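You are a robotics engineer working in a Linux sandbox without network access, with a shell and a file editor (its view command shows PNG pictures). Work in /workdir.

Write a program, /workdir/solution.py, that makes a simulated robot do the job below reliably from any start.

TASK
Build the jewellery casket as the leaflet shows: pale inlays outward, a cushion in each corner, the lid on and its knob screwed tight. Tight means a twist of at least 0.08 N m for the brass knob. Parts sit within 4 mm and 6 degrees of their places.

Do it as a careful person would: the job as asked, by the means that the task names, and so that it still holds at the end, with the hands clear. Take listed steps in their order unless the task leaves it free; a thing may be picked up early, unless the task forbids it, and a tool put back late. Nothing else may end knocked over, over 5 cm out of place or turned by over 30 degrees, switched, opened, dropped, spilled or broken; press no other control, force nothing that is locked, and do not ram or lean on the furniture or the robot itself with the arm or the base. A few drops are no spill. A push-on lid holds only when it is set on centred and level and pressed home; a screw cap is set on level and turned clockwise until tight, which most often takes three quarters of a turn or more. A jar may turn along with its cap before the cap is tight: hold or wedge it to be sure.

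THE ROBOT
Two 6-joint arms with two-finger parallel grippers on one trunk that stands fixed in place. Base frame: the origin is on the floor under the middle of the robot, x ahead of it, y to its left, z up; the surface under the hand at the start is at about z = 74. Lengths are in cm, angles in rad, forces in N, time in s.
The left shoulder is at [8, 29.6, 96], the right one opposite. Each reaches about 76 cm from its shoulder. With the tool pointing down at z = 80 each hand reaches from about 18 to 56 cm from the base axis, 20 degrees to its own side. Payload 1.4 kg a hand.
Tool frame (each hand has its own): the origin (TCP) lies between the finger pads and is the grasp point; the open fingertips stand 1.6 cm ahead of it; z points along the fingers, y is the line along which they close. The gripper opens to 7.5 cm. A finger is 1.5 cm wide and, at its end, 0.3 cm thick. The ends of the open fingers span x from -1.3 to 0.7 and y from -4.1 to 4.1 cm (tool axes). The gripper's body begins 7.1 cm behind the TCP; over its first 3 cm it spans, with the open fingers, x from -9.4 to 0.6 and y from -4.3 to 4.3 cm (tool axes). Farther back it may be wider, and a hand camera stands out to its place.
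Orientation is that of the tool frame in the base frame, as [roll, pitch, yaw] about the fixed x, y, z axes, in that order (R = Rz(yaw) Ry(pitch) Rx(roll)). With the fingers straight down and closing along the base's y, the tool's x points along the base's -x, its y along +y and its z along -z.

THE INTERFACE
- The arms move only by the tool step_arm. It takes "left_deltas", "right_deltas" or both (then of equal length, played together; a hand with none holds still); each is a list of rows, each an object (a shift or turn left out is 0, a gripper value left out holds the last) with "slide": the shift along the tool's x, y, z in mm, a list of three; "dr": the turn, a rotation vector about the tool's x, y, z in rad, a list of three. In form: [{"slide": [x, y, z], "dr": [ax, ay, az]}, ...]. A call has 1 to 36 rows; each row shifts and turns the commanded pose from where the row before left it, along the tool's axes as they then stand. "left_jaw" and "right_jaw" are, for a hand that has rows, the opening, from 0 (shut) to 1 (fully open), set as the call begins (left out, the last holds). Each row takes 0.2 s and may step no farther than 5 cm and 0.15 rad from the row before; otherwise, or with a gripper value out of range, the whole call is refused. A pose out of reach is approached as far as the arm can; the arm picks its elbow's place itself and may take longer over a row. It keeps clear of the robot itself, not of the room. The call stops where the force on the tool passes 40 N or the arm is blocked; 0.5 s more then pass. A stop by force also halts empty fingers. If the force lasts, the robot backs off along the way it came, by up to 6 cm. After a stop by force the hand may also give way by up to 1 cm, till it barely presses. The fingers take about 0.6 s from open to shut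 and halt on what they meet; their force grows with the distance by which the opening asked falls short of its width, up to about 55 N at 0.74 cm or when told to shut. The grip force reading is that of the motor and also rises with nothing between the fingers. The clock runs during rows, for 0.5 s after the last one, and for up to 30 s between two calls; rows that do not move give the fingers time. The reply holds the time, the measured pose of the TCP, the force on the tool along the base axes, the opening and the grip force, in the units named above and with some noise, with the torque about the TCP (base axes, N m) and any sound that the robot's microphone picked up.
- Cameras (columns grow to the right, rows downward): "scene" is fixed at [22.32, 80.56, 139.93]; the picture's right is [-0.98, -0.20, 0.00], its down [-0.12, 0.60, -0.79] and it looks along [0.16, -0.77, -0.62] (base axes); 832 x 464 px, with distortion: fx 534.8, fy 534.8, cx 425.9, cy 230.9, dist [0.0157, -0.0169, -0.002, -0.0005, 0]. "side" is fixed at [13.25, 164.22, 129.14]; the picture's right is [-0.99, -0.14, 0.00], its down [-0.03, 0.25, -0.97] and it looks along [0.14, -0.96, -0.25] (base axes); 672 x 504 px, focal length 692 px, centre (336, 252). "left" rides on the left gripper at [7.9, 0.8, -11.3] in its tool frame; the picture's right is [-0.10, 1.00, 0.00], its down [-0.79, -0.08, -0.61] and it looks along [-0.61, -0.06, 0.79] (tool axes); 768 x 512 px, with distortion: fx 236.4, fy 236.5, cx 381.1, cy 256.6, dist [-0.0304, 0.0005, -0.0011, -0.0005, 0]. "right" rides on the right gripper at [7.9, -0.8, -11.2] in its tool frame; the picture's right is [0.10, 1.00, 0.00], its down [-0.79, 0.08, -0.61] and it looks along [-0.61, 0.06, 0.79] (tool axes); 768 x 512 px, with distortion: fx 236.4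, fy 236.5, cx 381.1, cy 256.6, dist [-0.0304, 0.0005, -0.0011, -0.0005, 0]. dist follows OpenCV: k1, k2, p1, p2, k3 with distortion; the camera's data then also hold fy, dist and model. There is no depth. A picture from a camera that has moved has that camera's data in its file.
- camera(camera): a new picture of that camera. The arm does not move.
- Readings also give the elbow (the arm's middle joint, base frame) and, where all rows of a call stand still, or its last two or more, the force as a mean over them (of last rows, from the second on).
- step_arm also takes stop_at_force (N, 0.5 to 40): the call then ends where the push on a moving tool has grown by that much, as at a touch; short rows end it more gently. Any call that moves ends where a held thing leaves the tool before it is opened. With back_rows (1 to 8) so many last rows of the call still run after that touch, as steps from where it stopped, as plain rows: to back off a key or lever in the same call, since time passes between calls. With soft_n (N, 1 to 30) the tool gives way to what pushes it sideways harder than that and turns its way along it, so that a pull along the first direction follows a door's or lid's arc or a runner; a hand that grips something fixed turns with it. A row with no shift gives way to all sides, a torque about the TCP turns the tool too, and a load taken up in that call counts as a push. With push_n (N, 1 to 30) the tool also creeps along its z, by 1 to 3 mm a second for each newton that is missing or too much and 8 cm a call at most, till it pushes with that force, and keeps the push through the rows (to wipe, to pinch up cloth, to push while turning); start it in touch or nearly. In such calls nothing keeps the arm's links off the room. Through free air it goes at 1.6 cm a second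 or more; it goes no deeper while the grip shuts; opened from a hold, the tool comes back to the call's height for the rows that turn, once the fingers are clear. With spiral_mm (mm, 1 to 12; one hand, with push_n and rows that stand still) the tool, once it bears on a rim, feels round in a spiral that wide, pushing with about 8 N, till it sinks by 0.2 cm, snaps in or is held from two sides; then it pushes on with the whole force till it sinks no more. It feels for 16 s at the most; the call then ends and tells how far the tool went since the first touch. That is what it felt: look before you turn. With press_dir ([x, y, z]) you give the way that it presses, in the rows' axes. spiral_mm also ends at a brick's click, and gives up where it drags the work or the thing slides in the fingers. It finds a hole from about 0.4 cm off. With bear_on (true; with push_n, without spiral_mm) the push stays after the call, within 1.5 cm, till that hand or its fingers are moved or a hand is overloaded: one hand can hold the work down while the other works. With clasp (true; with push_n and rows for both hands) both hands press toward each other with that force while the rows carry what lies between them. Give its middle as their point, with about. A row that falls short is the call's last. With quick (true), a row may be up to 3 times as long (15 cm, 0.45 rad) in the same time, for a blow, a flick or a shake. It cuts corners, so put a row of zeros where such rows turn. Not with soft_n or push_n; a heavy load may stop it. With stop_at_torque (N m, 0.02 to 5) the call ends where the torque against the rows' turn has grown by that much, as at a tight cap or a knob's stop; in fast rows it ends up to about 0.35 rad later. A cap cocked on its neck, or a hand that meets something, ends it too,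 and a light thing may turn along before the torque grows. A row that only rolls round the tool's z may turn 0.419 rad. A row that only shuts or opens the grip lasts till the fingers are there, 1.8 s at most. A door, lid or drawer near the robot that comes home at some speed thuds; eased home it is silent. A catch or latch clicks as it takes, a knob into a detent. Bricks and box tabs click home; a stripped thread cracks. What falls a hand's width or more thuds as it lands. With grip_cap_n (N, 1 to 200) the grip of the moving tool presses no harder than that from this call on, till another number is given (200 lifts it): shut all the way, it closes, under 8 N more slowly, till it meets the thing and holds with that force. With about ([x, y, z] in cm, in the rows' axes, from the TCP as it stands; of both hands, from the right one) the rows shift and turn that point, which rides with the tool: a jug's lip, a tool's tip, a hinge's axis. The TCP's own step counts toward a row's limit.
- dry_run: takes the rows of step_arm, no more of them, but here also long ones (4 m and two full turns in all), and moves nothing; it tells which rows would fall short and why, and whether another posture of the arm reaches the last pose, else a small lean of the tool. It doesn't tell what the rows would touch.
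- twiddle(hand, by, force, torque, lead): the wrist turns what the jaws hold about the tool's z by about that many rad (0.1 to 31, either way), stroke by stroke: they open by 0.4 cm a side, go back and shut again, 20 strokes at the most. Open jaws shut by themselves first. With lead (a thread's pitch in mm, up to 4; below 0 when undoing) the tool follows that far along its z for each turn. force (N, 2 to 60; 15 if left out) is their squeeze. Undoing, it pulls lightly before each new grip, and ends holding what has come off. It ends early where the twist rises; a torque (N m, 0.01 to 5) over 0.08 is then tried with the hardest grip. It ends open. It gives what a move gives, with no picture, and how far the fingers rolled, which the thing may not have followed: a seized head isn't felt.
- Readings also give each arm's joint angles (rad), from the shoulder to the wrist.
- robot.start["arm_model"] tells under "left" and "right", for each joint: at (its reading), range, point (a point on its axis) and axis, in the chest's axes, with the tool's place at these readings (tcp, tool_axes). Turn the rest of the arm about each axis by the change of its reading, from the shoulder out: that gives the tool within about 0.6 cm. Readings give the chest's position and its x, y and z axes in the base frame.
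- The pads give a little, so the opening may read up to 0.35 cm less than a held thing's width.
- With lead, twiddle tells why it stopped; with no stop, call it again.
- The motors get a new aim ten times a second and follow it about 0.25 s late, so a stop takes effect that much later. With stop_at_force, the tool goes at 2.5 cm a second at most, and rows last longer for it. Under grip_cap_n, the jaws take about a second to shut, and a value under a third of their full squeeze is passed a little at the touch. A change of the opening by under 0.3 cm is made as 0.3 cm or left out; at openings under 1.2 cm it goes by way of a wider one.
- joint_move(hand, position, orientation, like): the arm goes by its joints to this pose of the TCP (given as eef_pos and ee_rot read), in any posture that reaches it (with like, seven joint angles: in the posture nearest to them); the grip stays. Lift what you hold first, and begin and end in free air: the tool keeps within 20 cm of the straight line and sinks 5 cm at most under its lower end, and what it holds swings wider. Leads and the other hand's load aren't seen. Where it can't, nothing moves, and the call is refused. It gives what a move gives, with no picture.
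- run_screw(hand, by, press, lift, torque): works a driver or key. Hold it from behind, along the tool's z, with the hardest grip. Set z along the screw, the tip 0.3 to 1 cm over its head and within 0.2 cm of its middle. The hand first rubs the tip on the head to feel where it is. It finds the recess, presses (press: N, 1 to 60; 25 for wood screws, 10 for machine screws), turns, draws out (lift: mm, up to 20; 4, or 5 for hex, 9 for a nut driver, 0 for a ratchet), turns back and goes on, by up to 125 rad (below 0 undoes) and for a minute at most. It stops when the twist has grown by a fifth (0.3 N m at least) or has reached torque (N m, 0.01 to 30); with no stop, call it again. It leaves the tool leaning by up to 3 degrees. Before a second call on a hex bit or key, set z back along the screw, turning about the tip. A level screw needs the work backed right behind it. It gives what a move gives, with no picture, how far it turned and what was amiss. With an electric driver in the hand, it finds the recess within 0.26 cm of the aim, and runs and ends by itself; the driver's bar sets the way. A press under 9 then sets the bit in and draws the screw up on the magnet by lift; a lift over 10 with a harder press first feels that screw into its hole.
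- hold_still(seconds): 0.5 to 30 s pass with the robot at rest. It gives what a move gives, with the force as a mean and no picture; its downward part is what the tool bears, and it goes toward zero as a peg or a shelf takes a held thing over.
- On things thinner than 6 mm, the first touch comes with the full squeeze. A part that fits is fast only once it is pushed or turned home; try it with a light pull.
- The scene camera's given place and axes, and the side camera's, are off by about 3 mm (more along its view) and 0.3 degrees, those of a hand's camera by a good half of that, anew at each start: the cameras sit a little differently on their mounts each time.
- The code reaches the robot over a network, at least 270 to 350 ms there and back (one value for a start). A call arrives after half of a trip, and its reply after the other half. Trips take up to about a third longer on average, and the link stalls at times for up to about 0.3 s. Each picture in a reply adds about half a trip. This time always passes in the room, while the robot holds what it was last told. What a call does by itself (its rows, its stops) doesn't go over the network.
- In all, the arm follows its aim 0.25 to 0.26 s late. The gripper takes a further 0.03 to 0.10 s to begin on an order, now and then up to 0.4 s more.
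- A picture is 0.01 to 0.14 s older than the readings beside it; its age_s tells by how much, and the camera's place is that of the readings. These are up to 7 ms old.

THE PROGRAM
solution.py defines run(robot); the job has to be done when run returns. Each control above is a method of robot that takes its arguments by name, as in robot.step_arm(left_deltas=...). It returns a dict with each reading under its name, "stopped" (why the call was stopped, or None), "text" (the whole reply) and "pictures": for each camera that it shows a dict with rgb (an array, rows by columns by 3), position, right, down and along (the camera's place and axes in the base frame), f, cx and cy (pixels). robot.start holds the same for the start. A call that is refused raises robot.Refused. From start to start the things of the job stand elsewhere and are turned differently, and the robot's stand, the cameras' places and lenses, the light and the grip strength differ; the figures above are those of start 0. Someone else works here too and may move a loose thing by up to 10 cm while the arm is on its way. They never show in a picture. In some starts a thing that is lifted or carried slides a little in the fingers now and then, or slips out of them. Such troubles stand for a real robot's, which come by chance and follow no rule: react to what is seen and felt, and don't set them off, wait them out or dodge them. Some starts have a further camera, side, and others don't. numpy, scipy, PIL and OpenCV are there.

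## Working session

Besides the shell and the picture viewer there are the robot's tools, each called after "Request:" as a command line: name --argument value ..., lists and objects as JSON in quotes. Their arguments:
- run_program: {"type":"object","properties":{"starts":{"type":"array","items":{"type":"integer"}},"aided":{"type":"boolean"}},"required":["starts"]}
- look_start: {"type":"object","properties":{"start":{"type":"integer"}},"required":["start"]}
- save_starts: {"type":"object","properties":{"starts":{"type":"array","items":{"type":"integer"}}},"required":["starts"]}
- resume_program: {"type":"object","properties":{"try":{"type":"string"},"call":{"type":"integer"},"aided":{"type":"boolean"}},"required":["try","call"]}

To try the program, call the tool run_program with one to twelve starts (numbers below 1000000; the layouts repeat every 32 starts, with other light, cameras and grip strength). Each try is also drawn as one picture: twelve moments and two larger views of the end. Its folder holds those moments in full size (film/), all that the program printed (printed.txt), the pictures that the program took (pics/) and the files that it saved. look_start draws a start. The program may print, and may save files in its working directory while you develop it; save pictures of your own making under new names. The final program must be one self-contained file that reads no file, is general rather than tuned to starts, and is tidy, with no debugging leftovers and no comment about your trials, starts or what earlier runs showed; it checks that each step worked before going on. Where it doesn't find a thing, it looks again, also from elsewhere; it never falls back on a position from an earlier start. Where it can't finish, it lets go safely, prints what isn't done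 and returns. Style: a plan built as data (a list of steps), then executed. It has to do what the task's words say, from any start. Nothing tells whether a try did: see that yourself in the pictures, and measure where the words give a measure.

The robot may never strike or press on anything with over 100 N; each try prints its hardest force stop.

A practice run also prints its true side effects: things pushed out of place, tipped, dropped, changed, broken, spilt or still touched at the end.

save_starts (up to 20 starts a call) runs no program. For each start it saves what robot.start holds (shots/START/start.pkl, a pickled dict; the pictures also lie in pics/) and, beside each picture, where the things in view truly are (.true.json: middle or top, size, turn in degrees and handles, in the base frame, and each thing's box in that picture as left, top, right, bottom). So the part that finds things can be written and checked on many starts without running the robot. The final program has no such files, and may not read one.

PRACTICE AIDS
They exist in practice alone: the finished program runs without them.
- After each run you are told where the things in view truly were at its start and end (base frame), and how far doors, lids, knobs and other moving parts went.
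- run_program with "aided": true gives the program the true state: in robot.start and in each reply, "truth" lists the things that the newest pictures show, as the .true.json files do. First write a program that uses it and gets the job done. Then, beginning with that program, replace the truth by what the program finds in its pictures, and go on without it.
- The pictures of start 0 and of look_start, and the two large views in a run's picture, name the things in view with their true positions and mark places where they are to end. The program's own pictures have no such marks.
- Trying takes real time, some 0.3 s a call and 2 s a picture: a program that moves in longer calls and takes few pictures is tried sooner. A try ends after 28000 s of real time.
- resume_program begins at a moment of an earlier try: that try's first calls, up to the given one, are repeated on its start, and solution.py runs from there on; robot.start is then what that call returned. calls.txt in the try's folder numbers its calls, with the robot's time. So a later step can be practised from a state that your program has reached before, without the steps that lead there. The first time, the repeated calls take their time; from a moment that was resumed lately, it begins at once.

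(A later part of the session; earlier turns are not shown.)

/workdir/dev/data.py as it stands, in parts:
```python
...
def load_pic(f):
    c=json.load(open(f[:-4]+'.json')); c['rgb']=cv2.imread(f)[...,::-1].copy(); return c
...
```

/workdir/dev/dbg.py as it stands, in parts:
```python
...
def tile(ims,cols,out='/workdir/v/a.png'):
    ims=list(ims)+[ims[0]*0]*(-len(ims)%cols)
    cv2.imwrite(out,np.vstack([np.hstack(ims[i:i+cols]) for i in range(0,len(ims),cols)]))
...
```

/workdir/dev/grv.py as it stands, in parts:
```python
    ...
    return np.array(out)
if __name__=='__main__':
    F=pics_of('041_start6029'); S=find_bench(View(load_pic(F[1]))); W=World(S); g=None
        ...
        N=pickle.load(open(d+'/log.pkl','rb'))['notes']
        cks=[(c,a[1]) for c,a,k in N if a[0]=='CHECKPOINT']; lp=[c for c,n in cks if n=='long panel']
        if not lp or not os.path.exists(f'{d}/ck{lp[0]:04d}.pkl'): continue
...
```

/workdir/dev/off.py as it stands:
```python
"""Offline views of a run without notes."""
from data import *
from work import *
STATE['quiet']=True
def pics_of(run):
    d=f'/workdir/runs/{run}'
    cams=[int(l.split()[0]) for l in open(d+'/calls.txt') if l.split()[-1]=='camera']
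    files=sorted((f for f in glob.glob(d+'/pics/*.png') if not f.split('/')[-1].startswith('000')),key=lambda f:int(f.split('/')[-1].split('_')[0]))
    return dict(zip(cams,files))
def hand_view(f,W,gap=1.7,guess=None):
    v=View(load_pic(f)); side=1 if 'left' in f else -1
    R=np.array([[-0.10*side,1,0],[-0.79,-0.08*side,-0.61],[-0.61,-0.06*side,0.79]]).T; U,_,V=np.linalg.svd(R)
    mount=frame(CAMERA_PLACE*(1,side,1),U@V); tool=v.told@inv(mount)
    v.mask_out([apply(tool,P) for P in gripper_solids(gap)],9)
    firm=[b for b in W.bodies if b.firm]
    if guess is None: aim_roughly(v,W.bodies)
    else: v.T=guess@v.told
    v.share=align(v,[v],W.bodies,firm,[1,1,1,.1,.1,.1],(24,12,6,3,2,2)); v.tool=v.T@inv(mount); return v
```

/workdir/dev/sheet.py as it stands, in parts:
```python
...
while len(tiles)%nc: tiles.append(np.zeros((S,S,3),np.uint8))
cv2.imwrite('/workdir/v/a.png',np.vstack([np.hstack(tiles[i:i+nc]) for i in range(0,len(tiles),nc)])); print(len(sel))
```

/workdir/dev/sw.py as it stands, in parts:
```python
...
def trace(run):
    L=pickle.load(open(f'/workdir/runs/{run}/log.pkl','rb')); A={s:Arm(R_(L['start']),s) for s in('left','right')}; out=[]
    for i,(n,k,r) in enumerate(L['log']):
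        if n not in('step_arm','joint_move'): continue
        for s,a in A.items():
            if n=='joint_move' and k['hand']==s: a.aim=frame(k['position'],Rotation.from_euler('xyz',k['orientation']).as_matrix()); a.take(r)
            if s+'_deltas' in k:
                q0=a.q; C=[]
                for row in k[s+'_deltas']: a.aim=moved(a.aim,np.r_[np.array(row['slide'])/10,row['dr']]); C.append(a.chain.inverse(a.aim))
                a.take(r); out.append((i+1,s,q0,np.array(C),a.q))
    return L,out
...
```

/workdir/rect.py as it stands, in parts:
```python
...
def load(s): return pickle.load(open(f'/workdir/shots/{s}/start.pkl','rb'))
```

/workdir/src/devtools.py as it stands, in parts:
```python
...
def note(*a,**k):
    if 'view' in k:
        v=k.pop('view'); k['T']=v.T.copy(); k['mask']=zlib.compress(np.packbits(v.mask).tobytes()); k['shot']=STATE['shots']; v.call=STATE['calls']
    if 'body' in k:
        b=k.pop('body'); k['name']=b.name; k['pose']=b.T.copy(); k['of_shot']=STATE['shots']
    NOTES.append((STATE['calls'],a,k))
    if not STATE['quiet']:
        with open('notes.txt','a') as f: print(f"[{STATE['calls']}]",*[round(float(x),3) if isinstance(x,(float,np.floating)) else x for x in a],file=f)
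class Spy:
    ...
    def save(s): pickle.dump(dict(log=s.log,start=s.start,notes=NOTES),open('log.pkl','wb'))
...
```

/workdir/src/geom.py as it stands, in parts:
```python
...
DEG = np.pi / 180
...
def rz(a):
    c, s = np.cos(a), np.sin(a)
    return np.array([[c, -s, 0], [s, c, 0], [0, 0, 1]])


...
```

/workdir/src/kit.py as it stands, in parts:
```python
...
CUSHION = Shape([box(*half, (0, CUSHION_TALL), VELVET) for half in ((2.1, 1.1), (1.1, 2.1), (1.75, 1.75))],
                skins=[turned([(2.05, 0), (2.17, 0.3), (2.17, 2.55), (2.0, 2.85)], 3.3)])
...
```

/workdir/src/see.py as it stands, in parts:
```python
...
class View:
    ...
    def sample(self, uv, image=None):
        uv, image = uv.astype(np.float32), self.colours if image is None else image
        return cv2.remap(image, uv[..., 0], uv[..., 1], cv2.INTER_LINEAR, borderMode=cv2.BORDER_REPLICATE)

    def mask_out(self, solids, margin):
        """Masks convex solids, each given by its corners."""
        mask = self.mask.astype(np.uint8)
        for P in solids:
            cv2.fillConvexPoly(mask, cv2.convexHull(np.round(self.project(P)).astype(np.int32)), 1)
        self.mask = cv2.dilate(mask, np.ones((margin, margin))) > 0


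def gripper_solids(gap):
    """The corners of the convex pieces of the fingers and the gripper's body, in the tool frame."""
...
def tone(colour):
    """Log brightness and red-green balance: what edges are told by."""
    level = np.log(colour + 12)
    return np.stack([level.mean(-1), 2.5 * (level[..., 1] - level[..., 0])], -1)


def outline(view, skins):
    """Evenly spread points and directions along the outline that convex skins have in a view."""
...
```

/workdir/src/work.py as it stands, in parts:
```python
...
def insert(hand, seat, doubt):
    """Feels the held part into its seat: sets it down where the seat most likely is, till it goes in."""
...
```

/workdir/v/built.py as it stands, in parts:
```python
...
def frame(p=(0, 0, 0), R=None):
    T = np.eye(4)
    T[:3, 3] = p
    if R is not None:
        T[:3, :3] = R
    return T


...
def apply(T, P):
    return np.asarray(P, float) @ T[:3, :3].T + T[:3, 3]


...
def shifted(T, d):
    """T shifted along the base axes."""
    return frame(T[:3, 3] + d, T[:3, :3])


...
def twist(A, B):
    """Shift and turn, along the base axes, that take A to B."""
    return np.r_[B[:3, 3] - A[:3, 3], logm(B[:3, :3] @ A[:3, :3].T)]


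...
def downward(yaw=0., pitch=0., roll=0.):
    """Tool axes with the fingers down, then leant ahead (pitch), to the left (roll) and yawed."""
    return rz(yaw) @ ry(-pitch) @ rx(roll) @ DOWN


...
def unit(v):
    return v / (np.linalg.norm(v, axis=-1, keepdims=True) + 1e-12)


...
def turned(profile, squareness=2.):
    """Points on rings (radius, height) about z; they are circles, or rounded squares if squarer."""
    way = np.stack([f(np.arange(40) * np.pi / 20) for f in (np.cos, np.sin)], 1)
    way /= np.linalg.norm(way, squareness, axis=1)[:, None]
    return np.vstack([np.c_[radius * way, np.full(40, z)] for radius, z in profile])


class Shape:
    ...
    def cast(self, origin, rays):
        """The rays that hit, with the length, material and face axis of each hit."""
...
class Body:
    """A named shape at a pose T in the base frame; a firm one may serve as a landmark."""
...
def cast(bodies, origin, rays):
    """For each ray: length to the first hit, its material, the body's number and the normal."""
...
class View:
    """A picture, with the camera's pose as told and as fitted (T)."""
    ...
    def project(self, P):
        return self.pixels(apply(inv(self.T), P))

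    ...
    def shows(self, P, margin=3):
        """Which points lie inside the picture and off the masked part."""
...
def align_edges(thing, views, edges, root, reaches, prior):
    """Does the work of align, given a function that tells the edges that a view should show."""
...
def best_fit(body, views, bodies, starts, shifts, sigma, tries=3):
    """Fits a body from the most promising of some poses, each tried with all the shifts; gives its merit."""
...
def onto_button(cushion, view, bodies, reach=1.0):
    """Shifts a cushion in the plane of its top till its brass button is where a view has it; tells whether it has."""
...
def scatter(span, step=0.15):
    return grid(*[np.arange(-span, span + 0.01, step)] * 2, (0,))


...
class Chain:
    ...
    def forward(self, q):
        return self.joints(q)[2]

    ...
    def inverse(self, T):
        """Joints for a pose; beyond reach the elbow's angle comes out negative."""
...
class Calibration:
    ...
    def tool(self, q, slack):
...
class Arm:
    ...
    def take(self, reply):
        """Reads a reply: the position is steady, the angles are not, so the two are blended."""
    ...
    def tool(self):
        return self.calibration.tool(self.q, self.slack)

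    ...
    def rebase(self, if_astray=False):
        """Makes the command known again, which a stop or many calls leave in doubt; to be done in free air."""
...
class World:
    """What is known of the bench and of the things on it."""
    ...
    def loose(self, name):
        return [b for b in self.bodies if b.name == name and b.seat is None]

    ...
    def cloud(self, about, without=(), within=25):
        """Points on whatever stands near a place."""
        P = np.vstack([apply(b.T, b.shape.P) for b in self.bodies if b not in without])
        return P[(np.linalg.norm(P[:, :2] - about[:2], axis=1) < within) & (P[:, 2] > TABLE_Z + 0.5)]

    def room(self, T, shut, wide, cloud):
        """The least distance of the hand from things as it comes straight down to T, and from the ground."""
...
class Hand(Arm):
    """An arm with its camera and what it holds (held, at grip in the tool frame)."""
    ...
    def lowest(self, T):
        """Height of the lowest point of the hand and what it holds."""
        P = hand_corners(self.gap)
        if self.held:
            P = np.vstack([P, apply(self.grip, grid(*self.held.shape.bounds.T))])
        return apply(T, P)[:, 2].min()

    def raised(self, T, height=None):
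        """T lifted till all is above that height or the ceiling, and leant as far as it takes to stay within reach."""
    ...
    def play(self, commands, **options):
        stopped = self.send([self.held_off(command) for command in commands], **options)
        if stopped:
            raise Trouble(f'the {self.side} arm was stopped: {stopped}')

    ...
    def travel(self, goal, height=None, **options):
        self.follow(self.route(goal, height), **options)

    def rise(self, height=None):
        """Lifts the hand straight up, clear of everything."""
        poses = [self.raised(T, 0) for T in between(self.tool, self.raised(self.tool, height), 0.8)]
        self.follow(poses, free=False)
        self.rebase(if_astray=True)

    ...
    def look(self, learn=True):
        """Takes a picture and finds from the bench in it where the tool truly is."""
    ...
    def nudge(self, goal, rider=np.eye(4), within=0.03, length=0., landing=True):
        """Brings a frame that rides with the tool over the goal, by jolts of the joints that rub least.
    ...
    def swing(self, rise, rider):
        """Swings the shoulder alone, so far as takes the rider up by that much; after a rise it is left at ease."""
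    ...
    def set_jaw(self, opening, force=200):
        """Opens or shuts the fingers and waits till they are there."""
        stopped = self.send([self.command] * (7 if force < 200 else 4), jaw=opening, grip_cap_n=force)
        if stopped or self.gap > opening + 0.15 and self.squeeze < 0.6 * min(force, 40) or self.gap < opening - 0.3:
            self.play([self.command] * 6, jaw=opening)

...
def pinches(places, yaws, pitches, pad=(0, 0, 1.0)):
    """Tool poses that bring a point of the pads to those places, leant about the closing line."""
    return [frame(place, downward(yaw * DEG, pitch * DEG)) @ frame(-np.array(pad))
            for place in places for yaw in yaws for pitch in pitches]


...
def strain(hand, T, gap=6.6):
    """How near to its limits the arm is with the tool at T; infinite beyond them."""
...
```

```bash
cd /workdir && grep -n "review\|check_grooves\|0.45 + 0.75" src/*.py | cut -c1-150
cat > v/exp_cush.py <<'E'
import sys,pickle; sys.path.insert(0,'/workdir/src'); sys.path.insert(0,'/workdir/dev')
from job import *
def built_world(S):
    W=World(S); W.bodies=[b for b in W.bodies if b.name in('table','bench','platform','lid')]
    for n in ('post','long panel','short panel','long divider','cross divider'):
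        for s in KINDS[n].seats: b=Body(n,KINDS[n].shape,S@s); b.seat=b.T; W.bodies.append(b)
    return W
def run(robot):
    now=robot.start; robot=Spy(robot); robot.start=pickle.load(open('/workdir/shots/6041/start.pkl','rb'))
    try:
        d=[d for d in pickle.load(open('/workdir/v/cy.pkl','rb')) if (d['st'],d['call'])==(6041,708)][0]
        W=built_world(d['S']); seat=d['seat']; L,h=Hand(robot,'left',W),Hand(robot,'right',W); L.take(now); h.take(now)
        note('start',h.gap,h.squeeze,h.force); h.look(learn=False)
        h.take(robot.step_arm(right_deltas=[{}]*4,right_jaw=5.5/7.5)); h.look(learn=False)
        up=h.tool[:3,:3].T@Z; h.take(robot.step_arm(right_deltas=[{'slide':(8*up).tolist()}]*7)); h.rebase(); h.look()
        c=Body('cushion',CUSHION,seat); W.bodies.append(c); top=apply(seat,CUSHION_TALL*Z)
        def view(label):
            h.travel(h.raised(frame(top+(5,0,6),downward()))); v=h.look(); c.T=seat; onto_button(c,v,W.bodies,0.7); note('VIEW',label,twist(seat,c.T)*MM,body=c)
            return apply(c.T,CUSHION_TALL*Z)
        def down(p,jaw,depth,turn,shut):
            others=W.cloud(p,[c],20)
            def cost(T): return strain(h,T)+strain(h,shifted(T,5*Z))+30*(1+T[2,2])+20*max(0,0.4-min(W.room(frame(p,rz(a))@frame(-p)@T,jaw,jaw,others)[0] for a in (0,turn)))
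            T=min(pinches([p+0.8*Z],range(-180,180,10),range(0,31,5),(0.1,0,1.6)),key=cost); note('cost',cost(T),Rotation.from_matrix(T[:3,:3]@DOWN).as_euler('xyz')/DEG)
            h.travel(h.raised(T),jaw=jaw); h.look(); h.go(T,step=0.6); h.look(); h.nudge(T,within=0.05,landing=False)
            h.swing(-0.8-depth,np.eye(4)); v=h.look(learn=False); note('down',h.lowest(v.tool)-p[2],h.force)
            if shut: h.set_jaw(0,6); h.look(learn=False)
            q0=h.command.copy(); B=h.chain.forward(q0); tip=apply(B,(0.1,0,1.6))
            h.play([h.chain.inverse(frame(tip,rz(a))@frame(-tip)@B) for a in np.linspace(0,turn,10)]); h.look(learn=False); note('turned',h.gap,h.force)
            if shut: h.set_jaw(jaw)
            h.rise()
        p=view('first')
        down(p,1.6,0.15,20*DEG,True); p=view('button')
        down(p,2.9,0.3,20*DEG,False); p=view('two tips light')
        down(p,3.2,1.0,20*DEG,False); p=view('two tips hard')
    except Exception:
        import traceback; note('CRASH',traceback.format_exc())
    robot.save()
E
cp v/exp_cush.py solution.py && python -c "import solution"
```

```text
src/job.py:7:PLAN = [('secure', 'post', 4), ('clear', 'mat', 1), ('draw', 'mat', 1), ('fit', 'post', 4), ('review', 'post', 4),
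src/job.py:118:    def review(self, name, count):
src/job.py:122:        checkpoint(self, 'review')  # dev
src/job.py:130:            check_grooves(world, post, [view for view in views if view.sure])
src/work.py:22:        self.guesses[:, :2] += doubt * (0.45 + 0.75 * draws[:, 3:]) * run
src/work.py:462:def check_grooves(world, post, views):
src/work.py:469:    note('reviewed', worth, post.grooves, apart(post.T, post.seat)[1] / DEG)  # dev
```

```bash
cd /workdir && for d in runs/039_*; do echo $d $(grep CHECKPOINT $d/notes.txt | sed 's/CHECKPOINT //; s/long panel/LP/' | grep -v "short\|divider\|lid\|knob\|tighten" | tr -d '\n' | cut -c1-170); done
```

```text
runs/039_start4997 [32] post[88] post[126] post[177] post[230] post[230] cushion[261] mat[323] LP[366] LP[651] cushion[693] cushion[734] cushion[771] cushion[1056] mat
runs/039_start4998 [32] post[40] post[49] post[86] post[115] post[149] post[208] post[254] post[308] post[317] post[376] post[384] post[414] post[455] LP[571] LP[868] cushion[903] cushion[9
runs/039_start5007 [32] post[40] post[118] post[163] post[207] post[261] post[261] cushion[294] cushion[326] cushion[405] mat[431] LP[479] LP[787] cushion[829] cushion[880] cushion[915] cus
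runs/039_start5008 [32] post[148] post[194] post[247] post[290] post[290] cushion[338] cushion[372] mat[400] LP[446] LP[721] cushion[763] cushion[806] cushion[846] cushion[1119] mat
runs/039_start5010 [32] post[78] post[118] post[172] post[248] post[248] cushion[292] mat[330] LP[379] LP[708] cushion[754] cushion[796] cushion[838] cushion[1110] mat[1135] mat
runs/039_start5012 [32] post[77] post[118] post[124] post[168] post[168] cushion[203] mat[266] post[297] post[327] post[360] post[427] LP[473] LP[788] cushion[826] cushion[872] cushion[909]
runs/039_start5014 [32] post[130] post[180] post[225] post[268] post[268] LP[311] LP[590] cushion[623] cushion[655] cushion[695] cushion[734] cushion[775] cushion
runs/039_start5016 [32] post[95] post[107] post[151] post[197] post[204] post[243] post[248] post[254] post[258] post[258] mat[315] post[325] post[333] post[339] post[343] post[372] post[38
runs/039_start5020 [32] post[86] post[169] post[221] post[266] post[266] mat[294] LP[340] LP[613] cushion[653] cushion[694] cushion[736] cushion[1192] mat
runs/039_start5021 [32] post[62] post[105] post[161] post[205] post[213] post[320] post[320] cushion[351] cushion[413] mat[441] LP[496] LP[781] cushion[824] cushion[864] cushion[905] cushio
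```

```bash
cd /workdir && cat > v/exp_review.py <<'E'
import sys; sys.path.insert(0,'/workdir/src')
import job, work, find, numpy as np
from job import *
def run(robot):
    real=find.turn_by_grooves; state=dict(blind=True,spoilt=False)
    def tbg(post,*a):
        if not state['blind']: real(post,*a)
    find.turn_by_grooves=work.turn_by_grooves=tbg
    ck=job.checkpoint
    def checkpoint(j,label=''):
        if label=='post' and not state['spoilt']:
            state['spoilt']=True
            for b in j.world.loose('post'): b.T=b.T@frame(R=rz(np.pi/2))
        if label=='review': state['blind']=False
        ck(j,label)
    job.checkpoint=checkpoint
    job.run(robot)
E
cat > solution.py <<'E'
import sys; sys.path.insert(0,'/workdir/v')
def run(robot):
    if abs(robot.start['time_s']-1219.1)<3: import exp_cush as m
    else: import exp_review as m
    m.run(robot)
E
echo '{"file": "/workdir/runs/039_start5014/ck0225.pkl", "stop": "long panel"}' > resume.json; python -c "
import sys; sys.path.insert(0,'v'); import exp_review, exp_cush"
```

```text
(no output)
```

Request:
resume_program --try "041_start6041" --call 722

```text
start 6041: the program ran to its end; ended at 1323 s after 65 calls; force stops 0; side effects: none; picture: runs/044_start6041/film.png
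truly, at the start (base frame, cm): corner post middle [44.7, 37.2, 78.2], turned -179.0 degrees; corner post middle [50.8, -14.7, 78.2], turned 39.0 degrees; corner post middle [68.6, -7.5, 78.2], turned 75.0 degrees; corner post middle [38.7, 14.6, 77.1], turned 19.0 degrees; long side panel middle [68.4, 29.5, 77.6], turned -90.0 degrees; long side panel middle [64.1, 29.5, 77.6], turned -90.0 degrees; short end panel middle [59.8, 29.5, 77.6], turned -90.0 degrees; short end panel middle [55.5, 29.5, 77.6], turned -90.0 degrees; long divider middle [51.2, 29.5, 76.8], turned -90.0 degrees; cross divider middle [46.9, 29.5, 76.8], turned -90.0 degrees; cross divider middle [42.6, 29.5, 76.8], turned -90.0 degrees; red velvet cushion middle [37.3, -8.5, 75.9], turned 102.0 degrees; red velvet cushion middle [52.1, -24.5, 76.5], turned -94.0 degrees; red velvet cushion middle [38.1, 2.9, 76.1], turned 108.0 degrees; red velvet cushion middle [50.9, -31.1, 76.5], turned -43.0 degrees; casket lid middle [63.7, -20.0, 77.5], turned -90.0 degrees
truly, at the end (base frame, cm): corner post middle [39.7, 18.5, 78.6], turned 90.0 degrees; corner post middle [51.0, 2.5, 78.6], turned -90.0 degrees; corner post middle [39.8, 2.5, 78.6], turned -180.0 degrees; corner post middle [50.9, 18.5, 78.6], turned 0.0 degrees; long side panel middle [51.0, 10.6, 79.2], turned 90.0 degrees; long side panel middle [39.7, 10.6, 79.2], turned -90.0 degrees; short end panel middle [45.3, 2.5, 79.2], turned 0.0 degrees; short end panel middle [45.3, 18.6, 79.2], turned -180.0 degrees; long divider middle [45.3, 10.6, 78.4], turned -90.0 degrees; cross divider middle [45.3, 8.0, 78.4], turned 0.0 degrees; cross divider middle [45.3, 13.2, 78.4], turned 0.0 degrees; red velvet cushion middle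 [31.3, -8.6, 76.5], turned 90.0 degrees; red velvet cushion middle [37.6, -19.1, 76.5], turned -94.0 degrees; red velvet cushion middle [30.3, -17.5, 76.5], turned 135.0 degrees; red velvet cushion middle [48.1, 5.5, 78.1], turned -77.0 degrees; casket lid middle [49.2, -14.5, 77.5], turned -90.0 degrees
```

Request:
resume_program --try "039_start5014" --call 225

```text
start 5014: the program ran to its end; ended at 514 s after 101 calls; force stops 0; side effects: none; picture: runs/045_start5014/film.png
truly, at the start (base frame, cm): corner post middle [22.0, 19.7, 77.1], turned -117.0 degrees; corner post middle [33.5, 14.0, 78.2], turned 134.0 degrees; corner post middle [32.1, 18.2, 78.2], turned 85.0 degrees; corner post middle [33.1, -5.7, 78.2], turned 154.0 degrees; long side panel middle [53.4, 34.5, 77.6], turned -90.0 degrees; long side panel middle [49.1, 34.5, 77.6], turned -90.0 degrees; short end panel middle [44.8, 34.5, 77.6], turned -90.0 degrees; short end panel middle [40.5, 34.5, 77.6], turned -90.0 degrees; long divider middle [36.2, 34.5, 76.8], turned -90.0 degrees; cross divider middle [31.9, 34.5, 76.8], turned -90.0 degrees; cross divider middle [27.6, 34.5, 76.8], turned -90.0 degrees; red velvet cushion middle [38.3, -28.8, 76.0], turned -34.0 degrees; red velvet cushion middle [34.3, -11.7, 76.5], turned -85.0 degrees; red velvet cushion middle [26.3, -2.8, 76.5], turned 121.0 degrees; red velvet cushion middle [24.6, -17.1, 76.5], turned 47.0 degrees; casket lid middle [48.7, -15.0, 77.5], turned -90.0 degrees
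truly, at the end (base frame, cm): corner post middle [50.5, 18.0, 78.6], turned 0.0 degrees; corner post middle [39.3, 18.0, 78.6], turned 90.0 degrees; corner post middle [39.4, 2.0, 78.6], turned -180.0 degrees; corner post middle [50.6, 2.0, 78.6], turned -89.0 degrees; long side panel middle [53.4, 34.5, 77.6], turned -90.0 degrees; long side panel middle [49.1, 34.5, 77.6], turned -90.0 degrees; short end panel middle [44.8, 34.5, 77.6], turned -90.0 degrees; short end panel middle [40.5, 34.5, 77.6], turned -90.0 degrees; long divider middle [36.2, 34.5, 76.8], turned -90.0 degrees; cross divider middle [31.9, 34.5, 76.8], turned -90.0 degrees; cross divider middle [27.6, 34.5, 76.8], turned -90.0 degrees; red velvet cushion middle [38.3, -28.9, 76.0], turned -34.0 degrees; red velvet cushion middle [34.3, -11.7, 76.5], turned -85.0 degrees; red velvet cushion middle [26.3, -2.8, 76.5], turned 121.0 degrees; red velvet cushion middle [24.6, -17.1, 76.5], turned 47.0 degrees; casket lid middle [48.7, -15.0, 77.5], turned -90.0 degrees
Stopped, since dev stop. Not done: fit long panel, fit short panel, fit long divider, fit cross divider, fit cushion, fit lid, fit knob, tighten knob, fit lid with knob, push_back mat
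```

```bash
cd /workdir; grep -v "follow\|scene\|rebase\|mount" runs/044_start6041/notes.txt | cut -c1-140 | head -70; grep "TROUBLE\|review\|one view\|CHECK\|move\|grooves" runs/045_start5014/notes.txt | cut -c1-130
```

```text
[0] start 4.29 7.7 [-8.  -7.   4.9]
[1] look right 0.81 302 [ 7.59  2.98 -0.38 -1.78 -1.74  0.95]
[3] look right 0.75 229 [ 8.31  2.56 -1.03 -1.84 -2.07  1.  ]
[6] look right 0.85 410 [ 7.68  2.82 -1.36 -1.91 -1.68  1.02]
[9] look right 0.9 343 [ 1.6  -0.92  0.8   0.04  0.12 -0.16]
[9] button 0.596 [-2. -3.]
[9] VIEW first [-1.71 -2.71  0.    0.    0.    0.  ]
[9] cost 3.99 [ -0. -25.  80.]
[12] look right 0.83 290 [ 6.71 -1.03  0.32 -0.04  0.49  0.16]
[15] look right 0.8 231 [ 0.55 -0.8  -0.39 -0.15 -0.13 -0.11]
[17] nudged 3.0 0.8 0.6 hover -3.964
[19] look right 0.81 223 [-0.09  0.78  1.84  0.24 -0.02  0.09]
[19] down -0.065 [-6.1 -4.2  3.5]
[20] jaw 0 6 -> 0.0 0.3
[21] look right 0.8 217 [ 0.16  0.59  2.02  0.2  -0.08  0.07]
[23] look right 0.84 248 [-0.48  0.55  1.34  0.24 -0.1   0.49]
[23] turned 0.0 [-13.3  -8.5   2. ]
[24] jaw 1.6 200 -> 1.59 0.1
[29] look right 0.9 354 [ 0.68  0.09  0.69  0.01 -0.11 -0.17]
[29] button 0.608 [-4.  -1.5]
[29] VIEW button [-3.35 -1.61  0.    0.    0.    0.  ]
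[29] cost 6.985 [ -0. -25.  80.]
[32] look right 0.86 340 [0.01 0.14 0.4  0.05 0.11 0.11]
[35] look right 0.83 231 [ 0.41 -0.18  0.44  0.07 -0.04 -0.1 ]
[36] nudged 1.2 0.4 hover 1.989
[38] look right 0.82 214 [-0.52  0.31  0.99  0.11 -0.1  -0.  ]
[38] down 0.009 [-2.6 -2.3  3.1]
[40] look right 0.78 180 [-0.64  0.56  0.34  0.09 -0.1   0.48]
[40] turned 2.91 [-11.6  -7.    1.2]
[45] look right 0.9 349 [ 0.35 -0.17 -1.05 -0.07 -0.07 -0.05]
[45] button 0.609 [-2.5  0. ]
[45] VIEW two tips light [-2.37 -0.05  0.    0.    0.    0.  ]
[45] cost 7.037 [ -0. -25.  70.]
[48] look right 0.87 418 [-0.33 -0.05 -0.2  -0.12  0.13  0.05]
[51] look right 0.85 308 [ 0.17 -0.27  0.44  0.   -0.04 -0.01]
[56] nudged 2.4 1.4 0.8 0.8 0.9 0.1 hover -3.628
[58] look right 0.83 293 [ 0.27  0.78  1.15  0.22 -0.08  0.03]
[58] down -0.071 [-5.  -3.7  5.5]
[60] look right 0.86 204 [-0.12  0.83  2.1   0.32 -0.29  0.5 ]
[60] turned 3.21 [-12.1  -6.8   4.6]
[65] look right 0.9 345 [ 0.2   0.38  0.86 -0.1  -0.23 -0.14]
[65] button 0.605 [-2.   1.5]
[65] VIEW two tips hard [-1.49  1.75  0.    0.    0.    0.  ]
[225] CHECKPOINT post
[225] move left [33.41 13.21 78.2 ] [39.3  17.21 75.45] True 0.0 tool [  0.     0.   -89.91]
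[263] grooves [-1. -1.  0.] 0.0
[268] CHECKPOINT post
[268] CHECKPOINT review
[277]   one view [-1.    0.72  0.  ]
[277]   one view [-0.99  0.81  0.  ]
[277]   one view [0. 0. 0.]
[277] reviewed 0.35 [-1. -1.  0.] 90.519
[277]   one view [-0.65 -1.    0.  ]
[277]   one view [-0.55 -0.99  0.  ]
[277]   one view [0. 0. 0.]
[277] reviewed 0.372 [-1. -1.  0.] 0.154
[277]   one view [-0.   -0.36  0.  ]
[277]   one view [-0.76 -0.93  0.  ]
[277]   one view [-0.86 -0.75  0.  ]
[277] reviewed 0.448 [-1. -1.  0.] 0.175
[277]   one view [-0.94 -0.15  0.  ]
[277]   one view [-0.97 -0.78  0.  ]
[277]   one view [-0.93 -1.    0.  ]
[277] reviewed 0.464 [-1. -1.  0.] 0.199
[277] CHECKPOINT post
[277] move left [39.28 17.27 78.57] [39.3  17.21 75.45] True 0.0 tool [0.   0.   0.09]
[312] grooves [-1. -1.  0.] 0.0
[317] CHECKPOINT review
[326]   one view [-1.   -0.71 -0.  ]
[326]   one view [-1.   -0.82 -0.  ]
[326]   one view [0. 0. 0.]
[326] reviewed 0.437 [-1. -1. -0.] 0.326
[326]   one view [-0.64 -0.9   0.  ]
[326]   one view [-0.57 -0.95 -0.  ]
[326]   one view [0. 0. 0.]
[326] reviewed 0.361 [-1. -1. -0.] 0.449
[326]   one view [-0.   -0.36  0.  ]
[326]   one view [-0.73 -0.93  0.  ]
[326]   one view [-0.86 -0.99  0.  ]
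[326] reviewed 0.456 [-1. -1.  0.] 0.311
[326]   one view [-0.94 -0.15 -0.  ]
[326]   one view [-0.96 -0.65 -0.  ]
[326]   one view [-0.83 -0.88 -0.  ]
[326] reviewed 0.464 [-1. -1. -0.] 0.266
[326] CHECKPOINT long panel
[326] CRASH in run |     job.carry_out(*steps[0]) |     ~~~~~~~~~~~~~^^^^^^^^^^^ |   File "/workdir/src/job.py", line 212, in carr
```

```bash
cd /workdir/dev && cat > cv.py <<'E'
"""cv.py run z ncols calls...: top-down rectified crops about the last cushion seat."""
from off import *
def ortho(v,C,z,half=3.6,n=300):
    g=np.linspace(half,-half,n); P=np.stack([*np.meshgrid(g,g,indexing='ij'),np.full((n,n),z)],-1)
    uv=v.project(apply(C,P.reshape(-1,3))).reshape(n,n,2).astype(np.float32)
    im=cv2.remap(v.rgb.astype(np.float32),uv[...,0],uv[...,1],cv2.INTER_CUBIC).clip(0,255)
    return (255*(im/255)**.6).astype(np.uint8)[...,::-1].copy()
if __name__=='__main__':
    run=sys.argv[1]; L=pickle.load(open(f'/workdir/runs/{run}/log.pkl','rb'))
    files=sorted(glob.glob(f'/workdir/runs/{run}/pics/*.png'),key=lambda f:int(os.path.basename(f).split('_')[0]))
    seat=[d for d in pickle.load(open('/workdir/v/cy.pkl','rb')) if (d['st'],d['call'])==(6041,708)][0]['seat']; tiles=[]
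    for c,a,k in L['notes']:
        if a[0]=='look':
            v=View(load_pic(files[k['shot']-1])); v.T=k['T']; t=ortho(v,seat,6.0 if k['shot']==1 else 2.8,n=250); cv2.putText(t,str(c),(3,14),0,.5,(0,255,255),1); tiles.append(t)
    while len(tiles)%5: tiles.append(tiles[0]*0)
    cv2.imwrite('/workdir/v/a.png',np.vstack([np.hstack(tiles[i:i+5]) for i in range(0,len(tiles),5)]))
E
python cv.py 044_start6041
```

```text
(no output)
```

View /workdir/v/a.png

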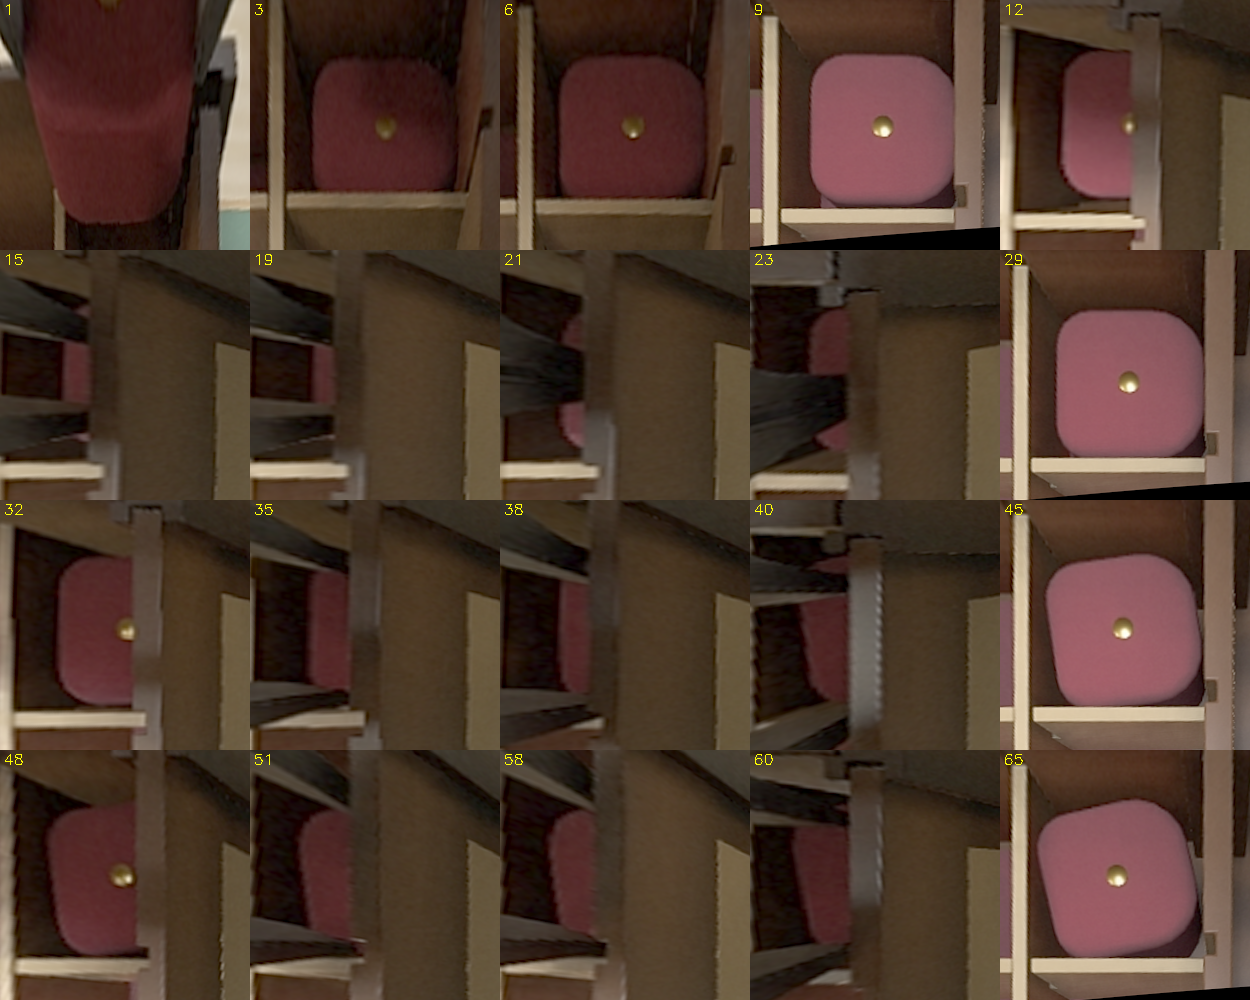

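```bash
cd /workdir/dev
sed -n 58,72p ../src/see.py; sed -n 274,279p ../src/see.py; grep -n "def turned" -A8 ../src/solid.py; cat > cm.py <<'E'
from off import *
def built_world(S):
    W=World(S); W.bodies=[b for b in W.bodies if b.name in('table','bench','platform','lid')]
    for n in ('post','long panel','short panel','long divider','cross divider'):
        for s in KINDS[n].seats: b=Body(n,KINDS[n].shape,S@s); b.seat=b.T; W.bodies.append(b)
    return W
def samples():
    D=pickle.load(open('../v/cy.pkl','rb')); out=[]
    d0=[d for d in D if (d['st'],d['call'])==(6041,708)][0]; run='044_start6041'
    L=pickle.load(open(f'/workdir/runs/{run}/log.pkl','rb')); files=sorted(glob.glob(f'/workdir/runs/{run}/pics/*.png'),key=lambda f:int(os.path.basename(f).split('_')[0]))
    for c,a,k in L['notes']:
        if a[0]=='look' and c in(9,29,45,65):
            v=View(load_pic(files[k['shot']-1])); v.T=k['T']; out.append((f'044 {c}',v,built_world(d0['S']),d0['seat'],13 if c==65 else np.nan))
    for d in D:
        if d['st']==6037: continue
        f,T,tool=d['after']; v=View(load_pic(f)); v.T=T; v.mask_out([apply(tool,P) for P in gripper_solids(0)],9); out.append((f"{d['st']} {d['call']}",v,built_world(d['S']),d['seat'],d['true']))
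    return out
if __name__=='__main__':
    from scipy.optimize import least_squares
    for name,v,W,seat,true in samples()[:4]:
        b=Body('cushion',CUSHION,seat); onto_button(b,v,W.bodies+[b],0.7)
        a=np.arange(72)*5*DEG; r=np.arange(1.6,3,0.02); P=np.stack([np.cos(a)[:,None]*r,np.sin(a)[:,None]*r,np.full((72,len(r)),2.6)],-1)
        t=tone(v.sample(v.project(apply(b.T,P)))); d=np.linalg.norm(t[:,6:]-t[:,:-6],axis=2); first=(np.linalg.norm(t-t[:,:1],axis=2)>0.3).argmax(1)
        e=np.array([r[3:-3][max(f-10,0):f+4][d[i,max(f-10,0):f+4].argmax()] for i,f in enumerate(first)]); xy=np.c_[np.cos(a)*e,np.sin(a)*e]
        def res(p):
            u=(xy-p[:2])@rz(p[2])[:2,:2]; return (np.abs(u)**p[4]).sum(1)**(1/p[4])-p[3]
        s=least_squares(res,[0,0,0,2.1,3.5],loss='soft_l1',f_scale=.03); print(name,s.x*(10,10,57.3,1,1),np.median(np.abs(s.fun)).round(3))
E
python cm.py
```

```text
    @cached_property
    def colours(self):
        return self.rgb.astype(np.float32)

    @cached_property
    def yellowness(self):
        """A grey picture in which brass is light, whatever it mirrors."""
        ratio = cv2.medianBlur((self.colours[..., 1] + 10) / (self.colours[..., 2] + 10), 3)
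        return np.dstack([50 * ratio.clip(0.5, 2.2) - 12] * 3)

    def sample(self, uv, image=None):
        uv, image = uv.astype(np.float32), self.colours if image is None else image
        return cv2.remap(image, uv[..., 0], uv[..., 1], cv2.INTER_LINEAR, borderMode=cv2.BORDER_REPLICATE)

def felt_and_velvet(view):
    """How green and how red each pixel is, each from 0 to 1."""
    r, g, b = np.moveaxis(np.log(cv2.GaussianBlur(view.colours, (0, 0), 1.2) + 6), -1, 0)
    return np.dstack([np.minimum(g - r + 0.03, g - b - 0.05) / 0.08, (r - 2 * g + b - 0.5) / 0.2]).clip(0, 1)


38:def turned(profile, squareness=2.):
39-    """Points on rings (radius, height) about z; they are circles, or rounded squares if squarer."""
40-    way = np.stack([f(np.arange(40) * np.pi / 20) for f in (np.cos, np.sin)], 1)
41-    way /= np.linalg.norm(way, squareness, axis=1)[:, None]
42-    return np.vstack([np.c_[radius * way, np.full(40, z)] for radius, z in profile])
43-
44-
45-class Shape:
46-    """A union of boxes, with sample points (P) and directions (D) along its edges.
044 9 [ 1.965  1.158 -0.013  2.119  3.795] 0.043
044 29 [ 2.17   1.639 -0.433  2.13   3.177] 0.047
044 45 [2.38  1.826 7.41  2.092 3.601] 0.05
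044 65 [ 1.976  1.265 11.087  2.124  3.526] 0.021
```

```bash
cd /workdir/dev && cat > t_tmp.py <<'E'
from cm import *
def rim_fit(cushion,view,bodies,R=2.13,zz=2.6,p=3.4,step=(-0.5,0.15)):
    def edges(view):
        P,D=outline(view,[apply(cushion.T,turned([(R,zz)],p))]); eye=view.T[:3,3]
        seen=view.shows(P)&(cast(bodies,eye,P-eye)[0]>1); P,D=P[seen],D[seen]
        return P,unit(view.project(P+0.01*D)-view.project(P))[:,::-1]*(1,-1),np.tile(step,(len(P),1))
    seat,fits=cushion.T,[]
    for yaw in (0,-15,15,-30,30):
        cushion.T=seat@frame(R=rz(yaw*DEG))
        share,count=align_edges(cushion,[view],edges,np.diag(1/np.array([.3,.3,.01,.003,.003,.5])),(6,3,2,2),cushion.T)
        fits.append((count,share,cushion.T))
    count,share,cushion.T=max(fits,key=lambda f:f[0]); return share,count,[int((twist(seat,f[2])[5]/DEG+45)%90-45) for f in fits]
E=[]
for name,v,W,seat,true in samples():
    b=Body('cushion',CUSHION,seat); r=rim_fit(b,v,W.bodies); tw=twist(seat,b.T)*MM; y=(tw[5]+45)%90-45
    b2=Body('cushion',CUSHION,seat); m=best_fit(b2,[v],W.bodies+[b2],[seat@frame(R=rz(a*DEG)) for a in range(-40,41,8)],scatter(0.3),[.15,.15,.01,.003,.003,.3],3); y2=(twist(seat,b2.T)[5]/DEG+45)%90-45
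    print(name,'true %.1f est %.1f old %.1f'%(true,y,y2),tw[:2].round(1),np.round(r[0],2),r[1],r[2],'eye',apply(inv(seat),v.T[:3,3]).round())
E
python t_tmp.py
```

```text
044 9 true nan est -2.0 old -0.8 [ 0.2 -1.4] 0.45 22 [-1, -2, 6, -27, 19] eye [-6. -3. 16.]
044 29 true nan est -0.5 old -0.2 [-1.5 -0.9] 0.63 27 [0, 0, 0, -26, 21] eye [-6. -3. 16.]
044 45 true nan est 3.3 old 18.0 [-0.8  0.6] 0.57 28 [5, 3, 11, -33, 12] eye [-7. -3. 15.]
044 65 true 13.0 est 11.6 old 14.1 [-0.7  2.2] 0.56 24 [8, -20, 11, -29, 34] eye [-6. -3. 15.]
6017 694 true 2.6 est 2.1 old 8.2 [ 1.5 -0.8] 0.78 38 [1, 1, 2, -14, 3] eye [-11.  -6.  18.]
6017 734 true -0.4 est -0.1 old -23.8 [-0.6 -0.8] 0.85 28 [0, 0, 0, 0, 0] eye [ -1. -10.  19.]
6017 774 true -2.4 est -1.9 old -2.8 [-2.7 -1.8] 0.41 12 [-1, -2, -1, -24, 30] eye [-11.  -2.  17.]
6017 813 true 4.6 est 3.2 old -18.5 [-1.   0.7] 0.89 33 [3, 3, 3, -11, 3] eye [ 1. -7. 21.]
6019 699 true 0.5 est 1.3 old 7.0 [-0.6 -0.4] 0.64 21 [1, 1, 1, -15, 13] eye [-2.  9. 19.]
6019 739 true -0.5 est -1.7 old -11.0 [-1.5 -1.3] 0.76 22 [-1, -1, -1, -2, 29] eye [ -2. -11.  17.]
6019 776 true -0.5 est -2.8 old -1.6 [-2.1  0.8] 0.72 23 [-2, -2, -2, -13, 4] eye [-10.  -5.  18.]
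6019 814 true -0.5 est -0.7 old 26.2 [-1.1  0.4] 0.85 28 [0, -1, 0, 0, 4] eye [ -0. -10.  20.]
6024 674 true nan est -6.9 old 0.3 [-1.4  1.8] 0.58 25 [-6, -6, -6, -7, 16] eye [ -5. -11.  17.]
6024 723 true nan est -0.8 old 0.1 [ 0.3 -0.6] 0.97 31 [0, 0, 0, -1, 0] eye [ -1. -10.  19.]
6024 769 true -4.4 est -7.4 old 16.6 [-1.9  1.4] 0.82 23 [-6, -6, -2, -7, 16] eye [-12.  -2.  17.]
6024 810 true nan est -0.6 old -17.0 [-2.1  0.1] 0.92 33 [0, 0, 0, -22, 15] eye [ 0. -8. 21.]
6027 763 true 0.2 est 0.2 old -3.7 [-1.9 -0.7] 0.62 18 [0, 0, 0, -2, 22] eye [ -2. -11.  17.]
6027 802 true 0.2 est 1.5 old 7.2 [-1.8 -0.4] 0.48 16 [1, 1, 2, -25, 29] eye [-1.  9. 19.]
6027 841 true -2.8 est -1.7 old -31.9 [-2.  -0.9] 0.84 26 [-1, -2, -1, -2, 24] eye [-0. -9. 19.]
6027 878 true 3.2 est 2.1 old -2.7 [1.5 2.1] 0.54 20 [1, 2, 1, -34, 32] eye [-8. -8. 17.]
6040 1218 true -2.5 est -4.5 old -39.6 [-1.3  1.2] 0.91 32 [-2, -4, -2, -5, 10] eye [ 1.  7. 20.]
6040 1347 true 2.5 est 3.3 old -29.2 [0.3 0.1] 0.79 31 [3, 3, 3, -2, 5] eye [-10.   1.  19.]
6040 1384 true -0.5 est 0.8 old 8.7 [-2.9  0.1] 0.9 27 [0, 0, 0, -42, 19] eye [ 2.  7. 20.]
6040 1421 true -1.5 est -2.4 old -18.3 [-1.5 -0.4] 0.88 28 [-2, -3, 1, -4, 5] eye [-7.  1. 20.]
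6041 708 true -16.3 est -12.2 old -17.7 [2.5 0.6] 0.86 38 [-12, -13, -10, -12, 34] eye [-13.   0.  17.]
6041 758 true 0.7 est 2.3 old -7.8 [-3.5  0.5] 0.63 22 [2, -1, 2, -27, 37] eye [ 2.  7. 20.]
6041 802 true 5.7 est 3.9 old 8.2 [-2.1 -0.3] 0.81 22 [3, 2, 4, -29, 6] eye [ -1. -11.  17.]
6041 860 true -1.3 est -0.8 old -0.6 [-1.7  0.3] 0.64 23 [0, 0, 0, -22, 26] eye [-0.  7. 21.]
6047 676 true -0.8 est 0.8 old -1.6 [-2.3  0.6] 0.64 21 [0, 0, 0, -2, 29] eye [-2.  9. 19.]
6047 716 true -0.8 est -2.2 old 13.2 [-0.4  1.5] 0.9 28 [-2, -2, -1, -2, 12] eye [ -1. -11.  17.]
6047 752 true -1.8 est 0.7 old -1.7 [-2.3 -0.4] 0.81 25 [0, 1, 1, -5, 1] eye [-10.  -5.  17.]
6047 790 true -1.8 est -1.9 old 15.8 [-2.3 -0.9] 0.9 27 [-1, -1, -1, -1, 0] eye [-0. -9. 19.]
```

```bash
cd /workdir/dev && cat > t_tmp.py <<'E'
from cm import *
def ring(R,p,n=96):
    a=np.arange(n)*2*np.pi/n; w=np.c_[np.cos(a),np.sin(a)]
    if p>2: return R*w/np.linalg.norm(w,p,axis=1)[:,None]
    c=R-p; out=[]
    for k in range(4):
        arc=np.linspace(0,np.pi/2,14); P=np.vstack([np.c_[np.full(10,R),np.linspace(-c,c,12)[1:-1]],np.c_[c+p*np.cos(arc),c+p*np.sin(arc)]]); out.append(P@rz(k*np.pi/2)[:2,:2].T)
    return np.vstack(out)
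def rim_fit(cushion,view,bodies,R,zz,p,step,reaches):
    Q=ring(R,p); Q=np.c_[Q,np.full(len(Q),zz)]
    def edges(view):
        P=apply(cushion.T,Q); D=unit(np.roll(P,-1,0)-np.roll(P,1,0)); eye=view.T[:3,3]
        seen=view.shows(P)&(cast(bodies,eye,P-eye)[0]>1); P,D=P[seen],D[seen]
        return P,unit(view.project(P+0.01*D)-view.project(P))[:,::-1]*(-1,1),np.tile(step,(len(P),1))
    seat,fits=cushion.T,[]
    for yaw in (0,-15,15):
        cushion.T=seat@frame(R=rz(yaw*DEG))
        share,count=align_edges(cushion,[view],edges,np.diag(1/np.array([.3,.3,.01,.003,.003,.5])),reaches,cushion.T)
        fits.append((count,share,cushion.T))
    count,share,cushion.T=max(fits,key=lambda f:f[0]); return share
SM=samples(); SM=[(n,v,W,s,{'044 9':0,'044 29':0,'044 45':7.5}.get(n,t)) for n,v,W,s,t in SM]; SM=[s for s in SM if np.isfinite(s[4])]; true=np.array([s[4] for s in SM])
def trial(*par):
    Y=[];Sh=[]
    for name,v,W,seat,t in SM:
        b=Body('cushion',CUSHION,seat); Sh.append(rim_fit(b,v,W.bodies,*par)); Y.append((twist(seat,b.T)[5]/DEG+45)%90-45)
    Y=np.array(Y); e=Y-true; print(par,'rms %.2f max %.1f slope %.2f share %.2f'%(np.sqrt((e**2).mean()),np.abs(e).max(),Y@true/(true@true),np.mean(Sh)),Y[:4].round(1),flush=True)
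for R,zz,p in ((2.13,2.6,3.4),(2.13,2.6,3.0),(2.13,2.6,3.8),(2.08,2.75,3.4),(2.03,2.8,3.4),(2.15,2.5,3.4),(2.1,2.7,1.3),(2.1,2.7,1.5)):
    trial(R,zz,p,(-.5,.15),(6,3,2,2))
for step in ((-.3,0.),(-.3,.2),(-.8,.2)): trial(2.08,2.75,3.4,step,(6,3,2,2))
trial(2.08,2.75,3.4,(-.5,.15),(6,4,3,3,3,2))
E
time python t_tmp.py
```

```text
(2.13, 2.6, 3.4, (-0.5, 0.15), (6, 3, 2, 2)) rms 1.81 max 4.4 slope 0.73 share 0.72 [-0.6 -0.7  4.2  8.9]
(2.13, 2.6, 3.0, (-0.5, 0.15), (6, 3, 2, 2)) rms 1.68 max 5.4 slope 0.85 share 0.67 [-0.5 -0.3  2.1 12.5]
(2.13, 2.6, 3.8, (-0.5, 0.15), (6, 3, 2, 2)) rms 1.71 max 4.8 slope 0.77 share 0.74 [ 2.1 -0.5  7.   9.3]
(2.08, 2.75, 3.4, (-0.5, 0.15), (6, 3, 2, 2)) rms 2.38 max 7.1 slope 0.80 share 0.70 [-1.2 -0.7  1.1 13.8]
(2.03, 2.8, 3.4, (-0.5, 0.15), (6, 3, 2, 2)) rms 3.15 max 10.0 slope 0.76 share 0.63 [-0.8 -0.2  7.9 12.4]
(2.15, 2.5, 3.4, (-0.5, 0.15), (6, 3, 2, 2)) rms 1.93 max 4.7 slope 0.72 share 0.72 [-1.7 -0.5  5.2  8.9]
(2.1, 2.7, 1.3, (-0.5, 0.15), (6, 3, 2, 2)) rms 1.74 max 4.9 slope 0.77 share 0.74 [-1.9 -0.6  7.2  9.9]
(2.1, 2.7, 1.5, (-0.5, 0.15), (6, 3, 2, 2)) rms 1.55 max 5.9 slope 0.96 share 0.70 [-0.6 -1.   8.6 12.9]
(2.08, 2.75, 3.4, (-0.3, 0.0), (6, 3, 2, 2)) rms 2.64 max 7.2 slope 0.88 share 0.62 [-1.1 -3.6  1.5 13.8]
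(2.08, 2.75, 3.4, (-0.3, 0.2), (6, 3, 2, 2)) rms 2.89 max 7.8 slope 0.64 share 0.77 [-0.8  4.3 -0.3  5.7]
(2.08, 2.75, 3.4, (-0.8, 0.2), (6, 3, 2, 2)) rms 2.47 max 6.8 slope 0.83 share 0.66 [-1.  -0.7  0.7 12.5]
(2.08, 2.75, 3.4, (-0.5, 0.15), (6, 4, 3, 3, 3, 2)) rms 2.31 max 6.9 slope 0.68 share 0.70 [-1.3 -0.7  2.3  6.1]
real	0m19.498s
user	0m19.523s
sys	0m0.164s
```

```bash
cd /workdir/dev && cat > t2.py <<'E'
from cm import *
from cv import ortho
exec(open('t_tmp.py').read().split('SM=samples')[0])
SM=samples(); tiles=[]
for name,v,W,seat,t in [SM[i] for i in (0,2,3,14,25,26)]:
    b=Body('cushion',CUSHION,seat); rim_fit(b,v,W.bodies,2.1,2.7,1.5,(-.5,.15),(6,3,2,2)); im=ortho(v,seat,2.7,3.0,400)
    P=apply(inv(seat)@b.T,np.c_[ring(2.1,1.5),np.zeros(96)])
    for x,y,_ in P[::2]: cv2.circle(im,(round(199.5-y/3*199.5),round(199.5-x/3*199.5)),1,(0,255,0),-1)
    cv2.putText(im,f'{name} {t:.1f} {twist(seat,b.T)[5]/DEG:.1f}',(3,14),0,.5,(0,255,255),1); tiles.append(im)
cv2.imwrite('../v/a.png',np.vstack([np.hstack(tiles[:3]),np.hstack(tiles[3:])]))
E
python t2.py
```

```text
(no output)
```

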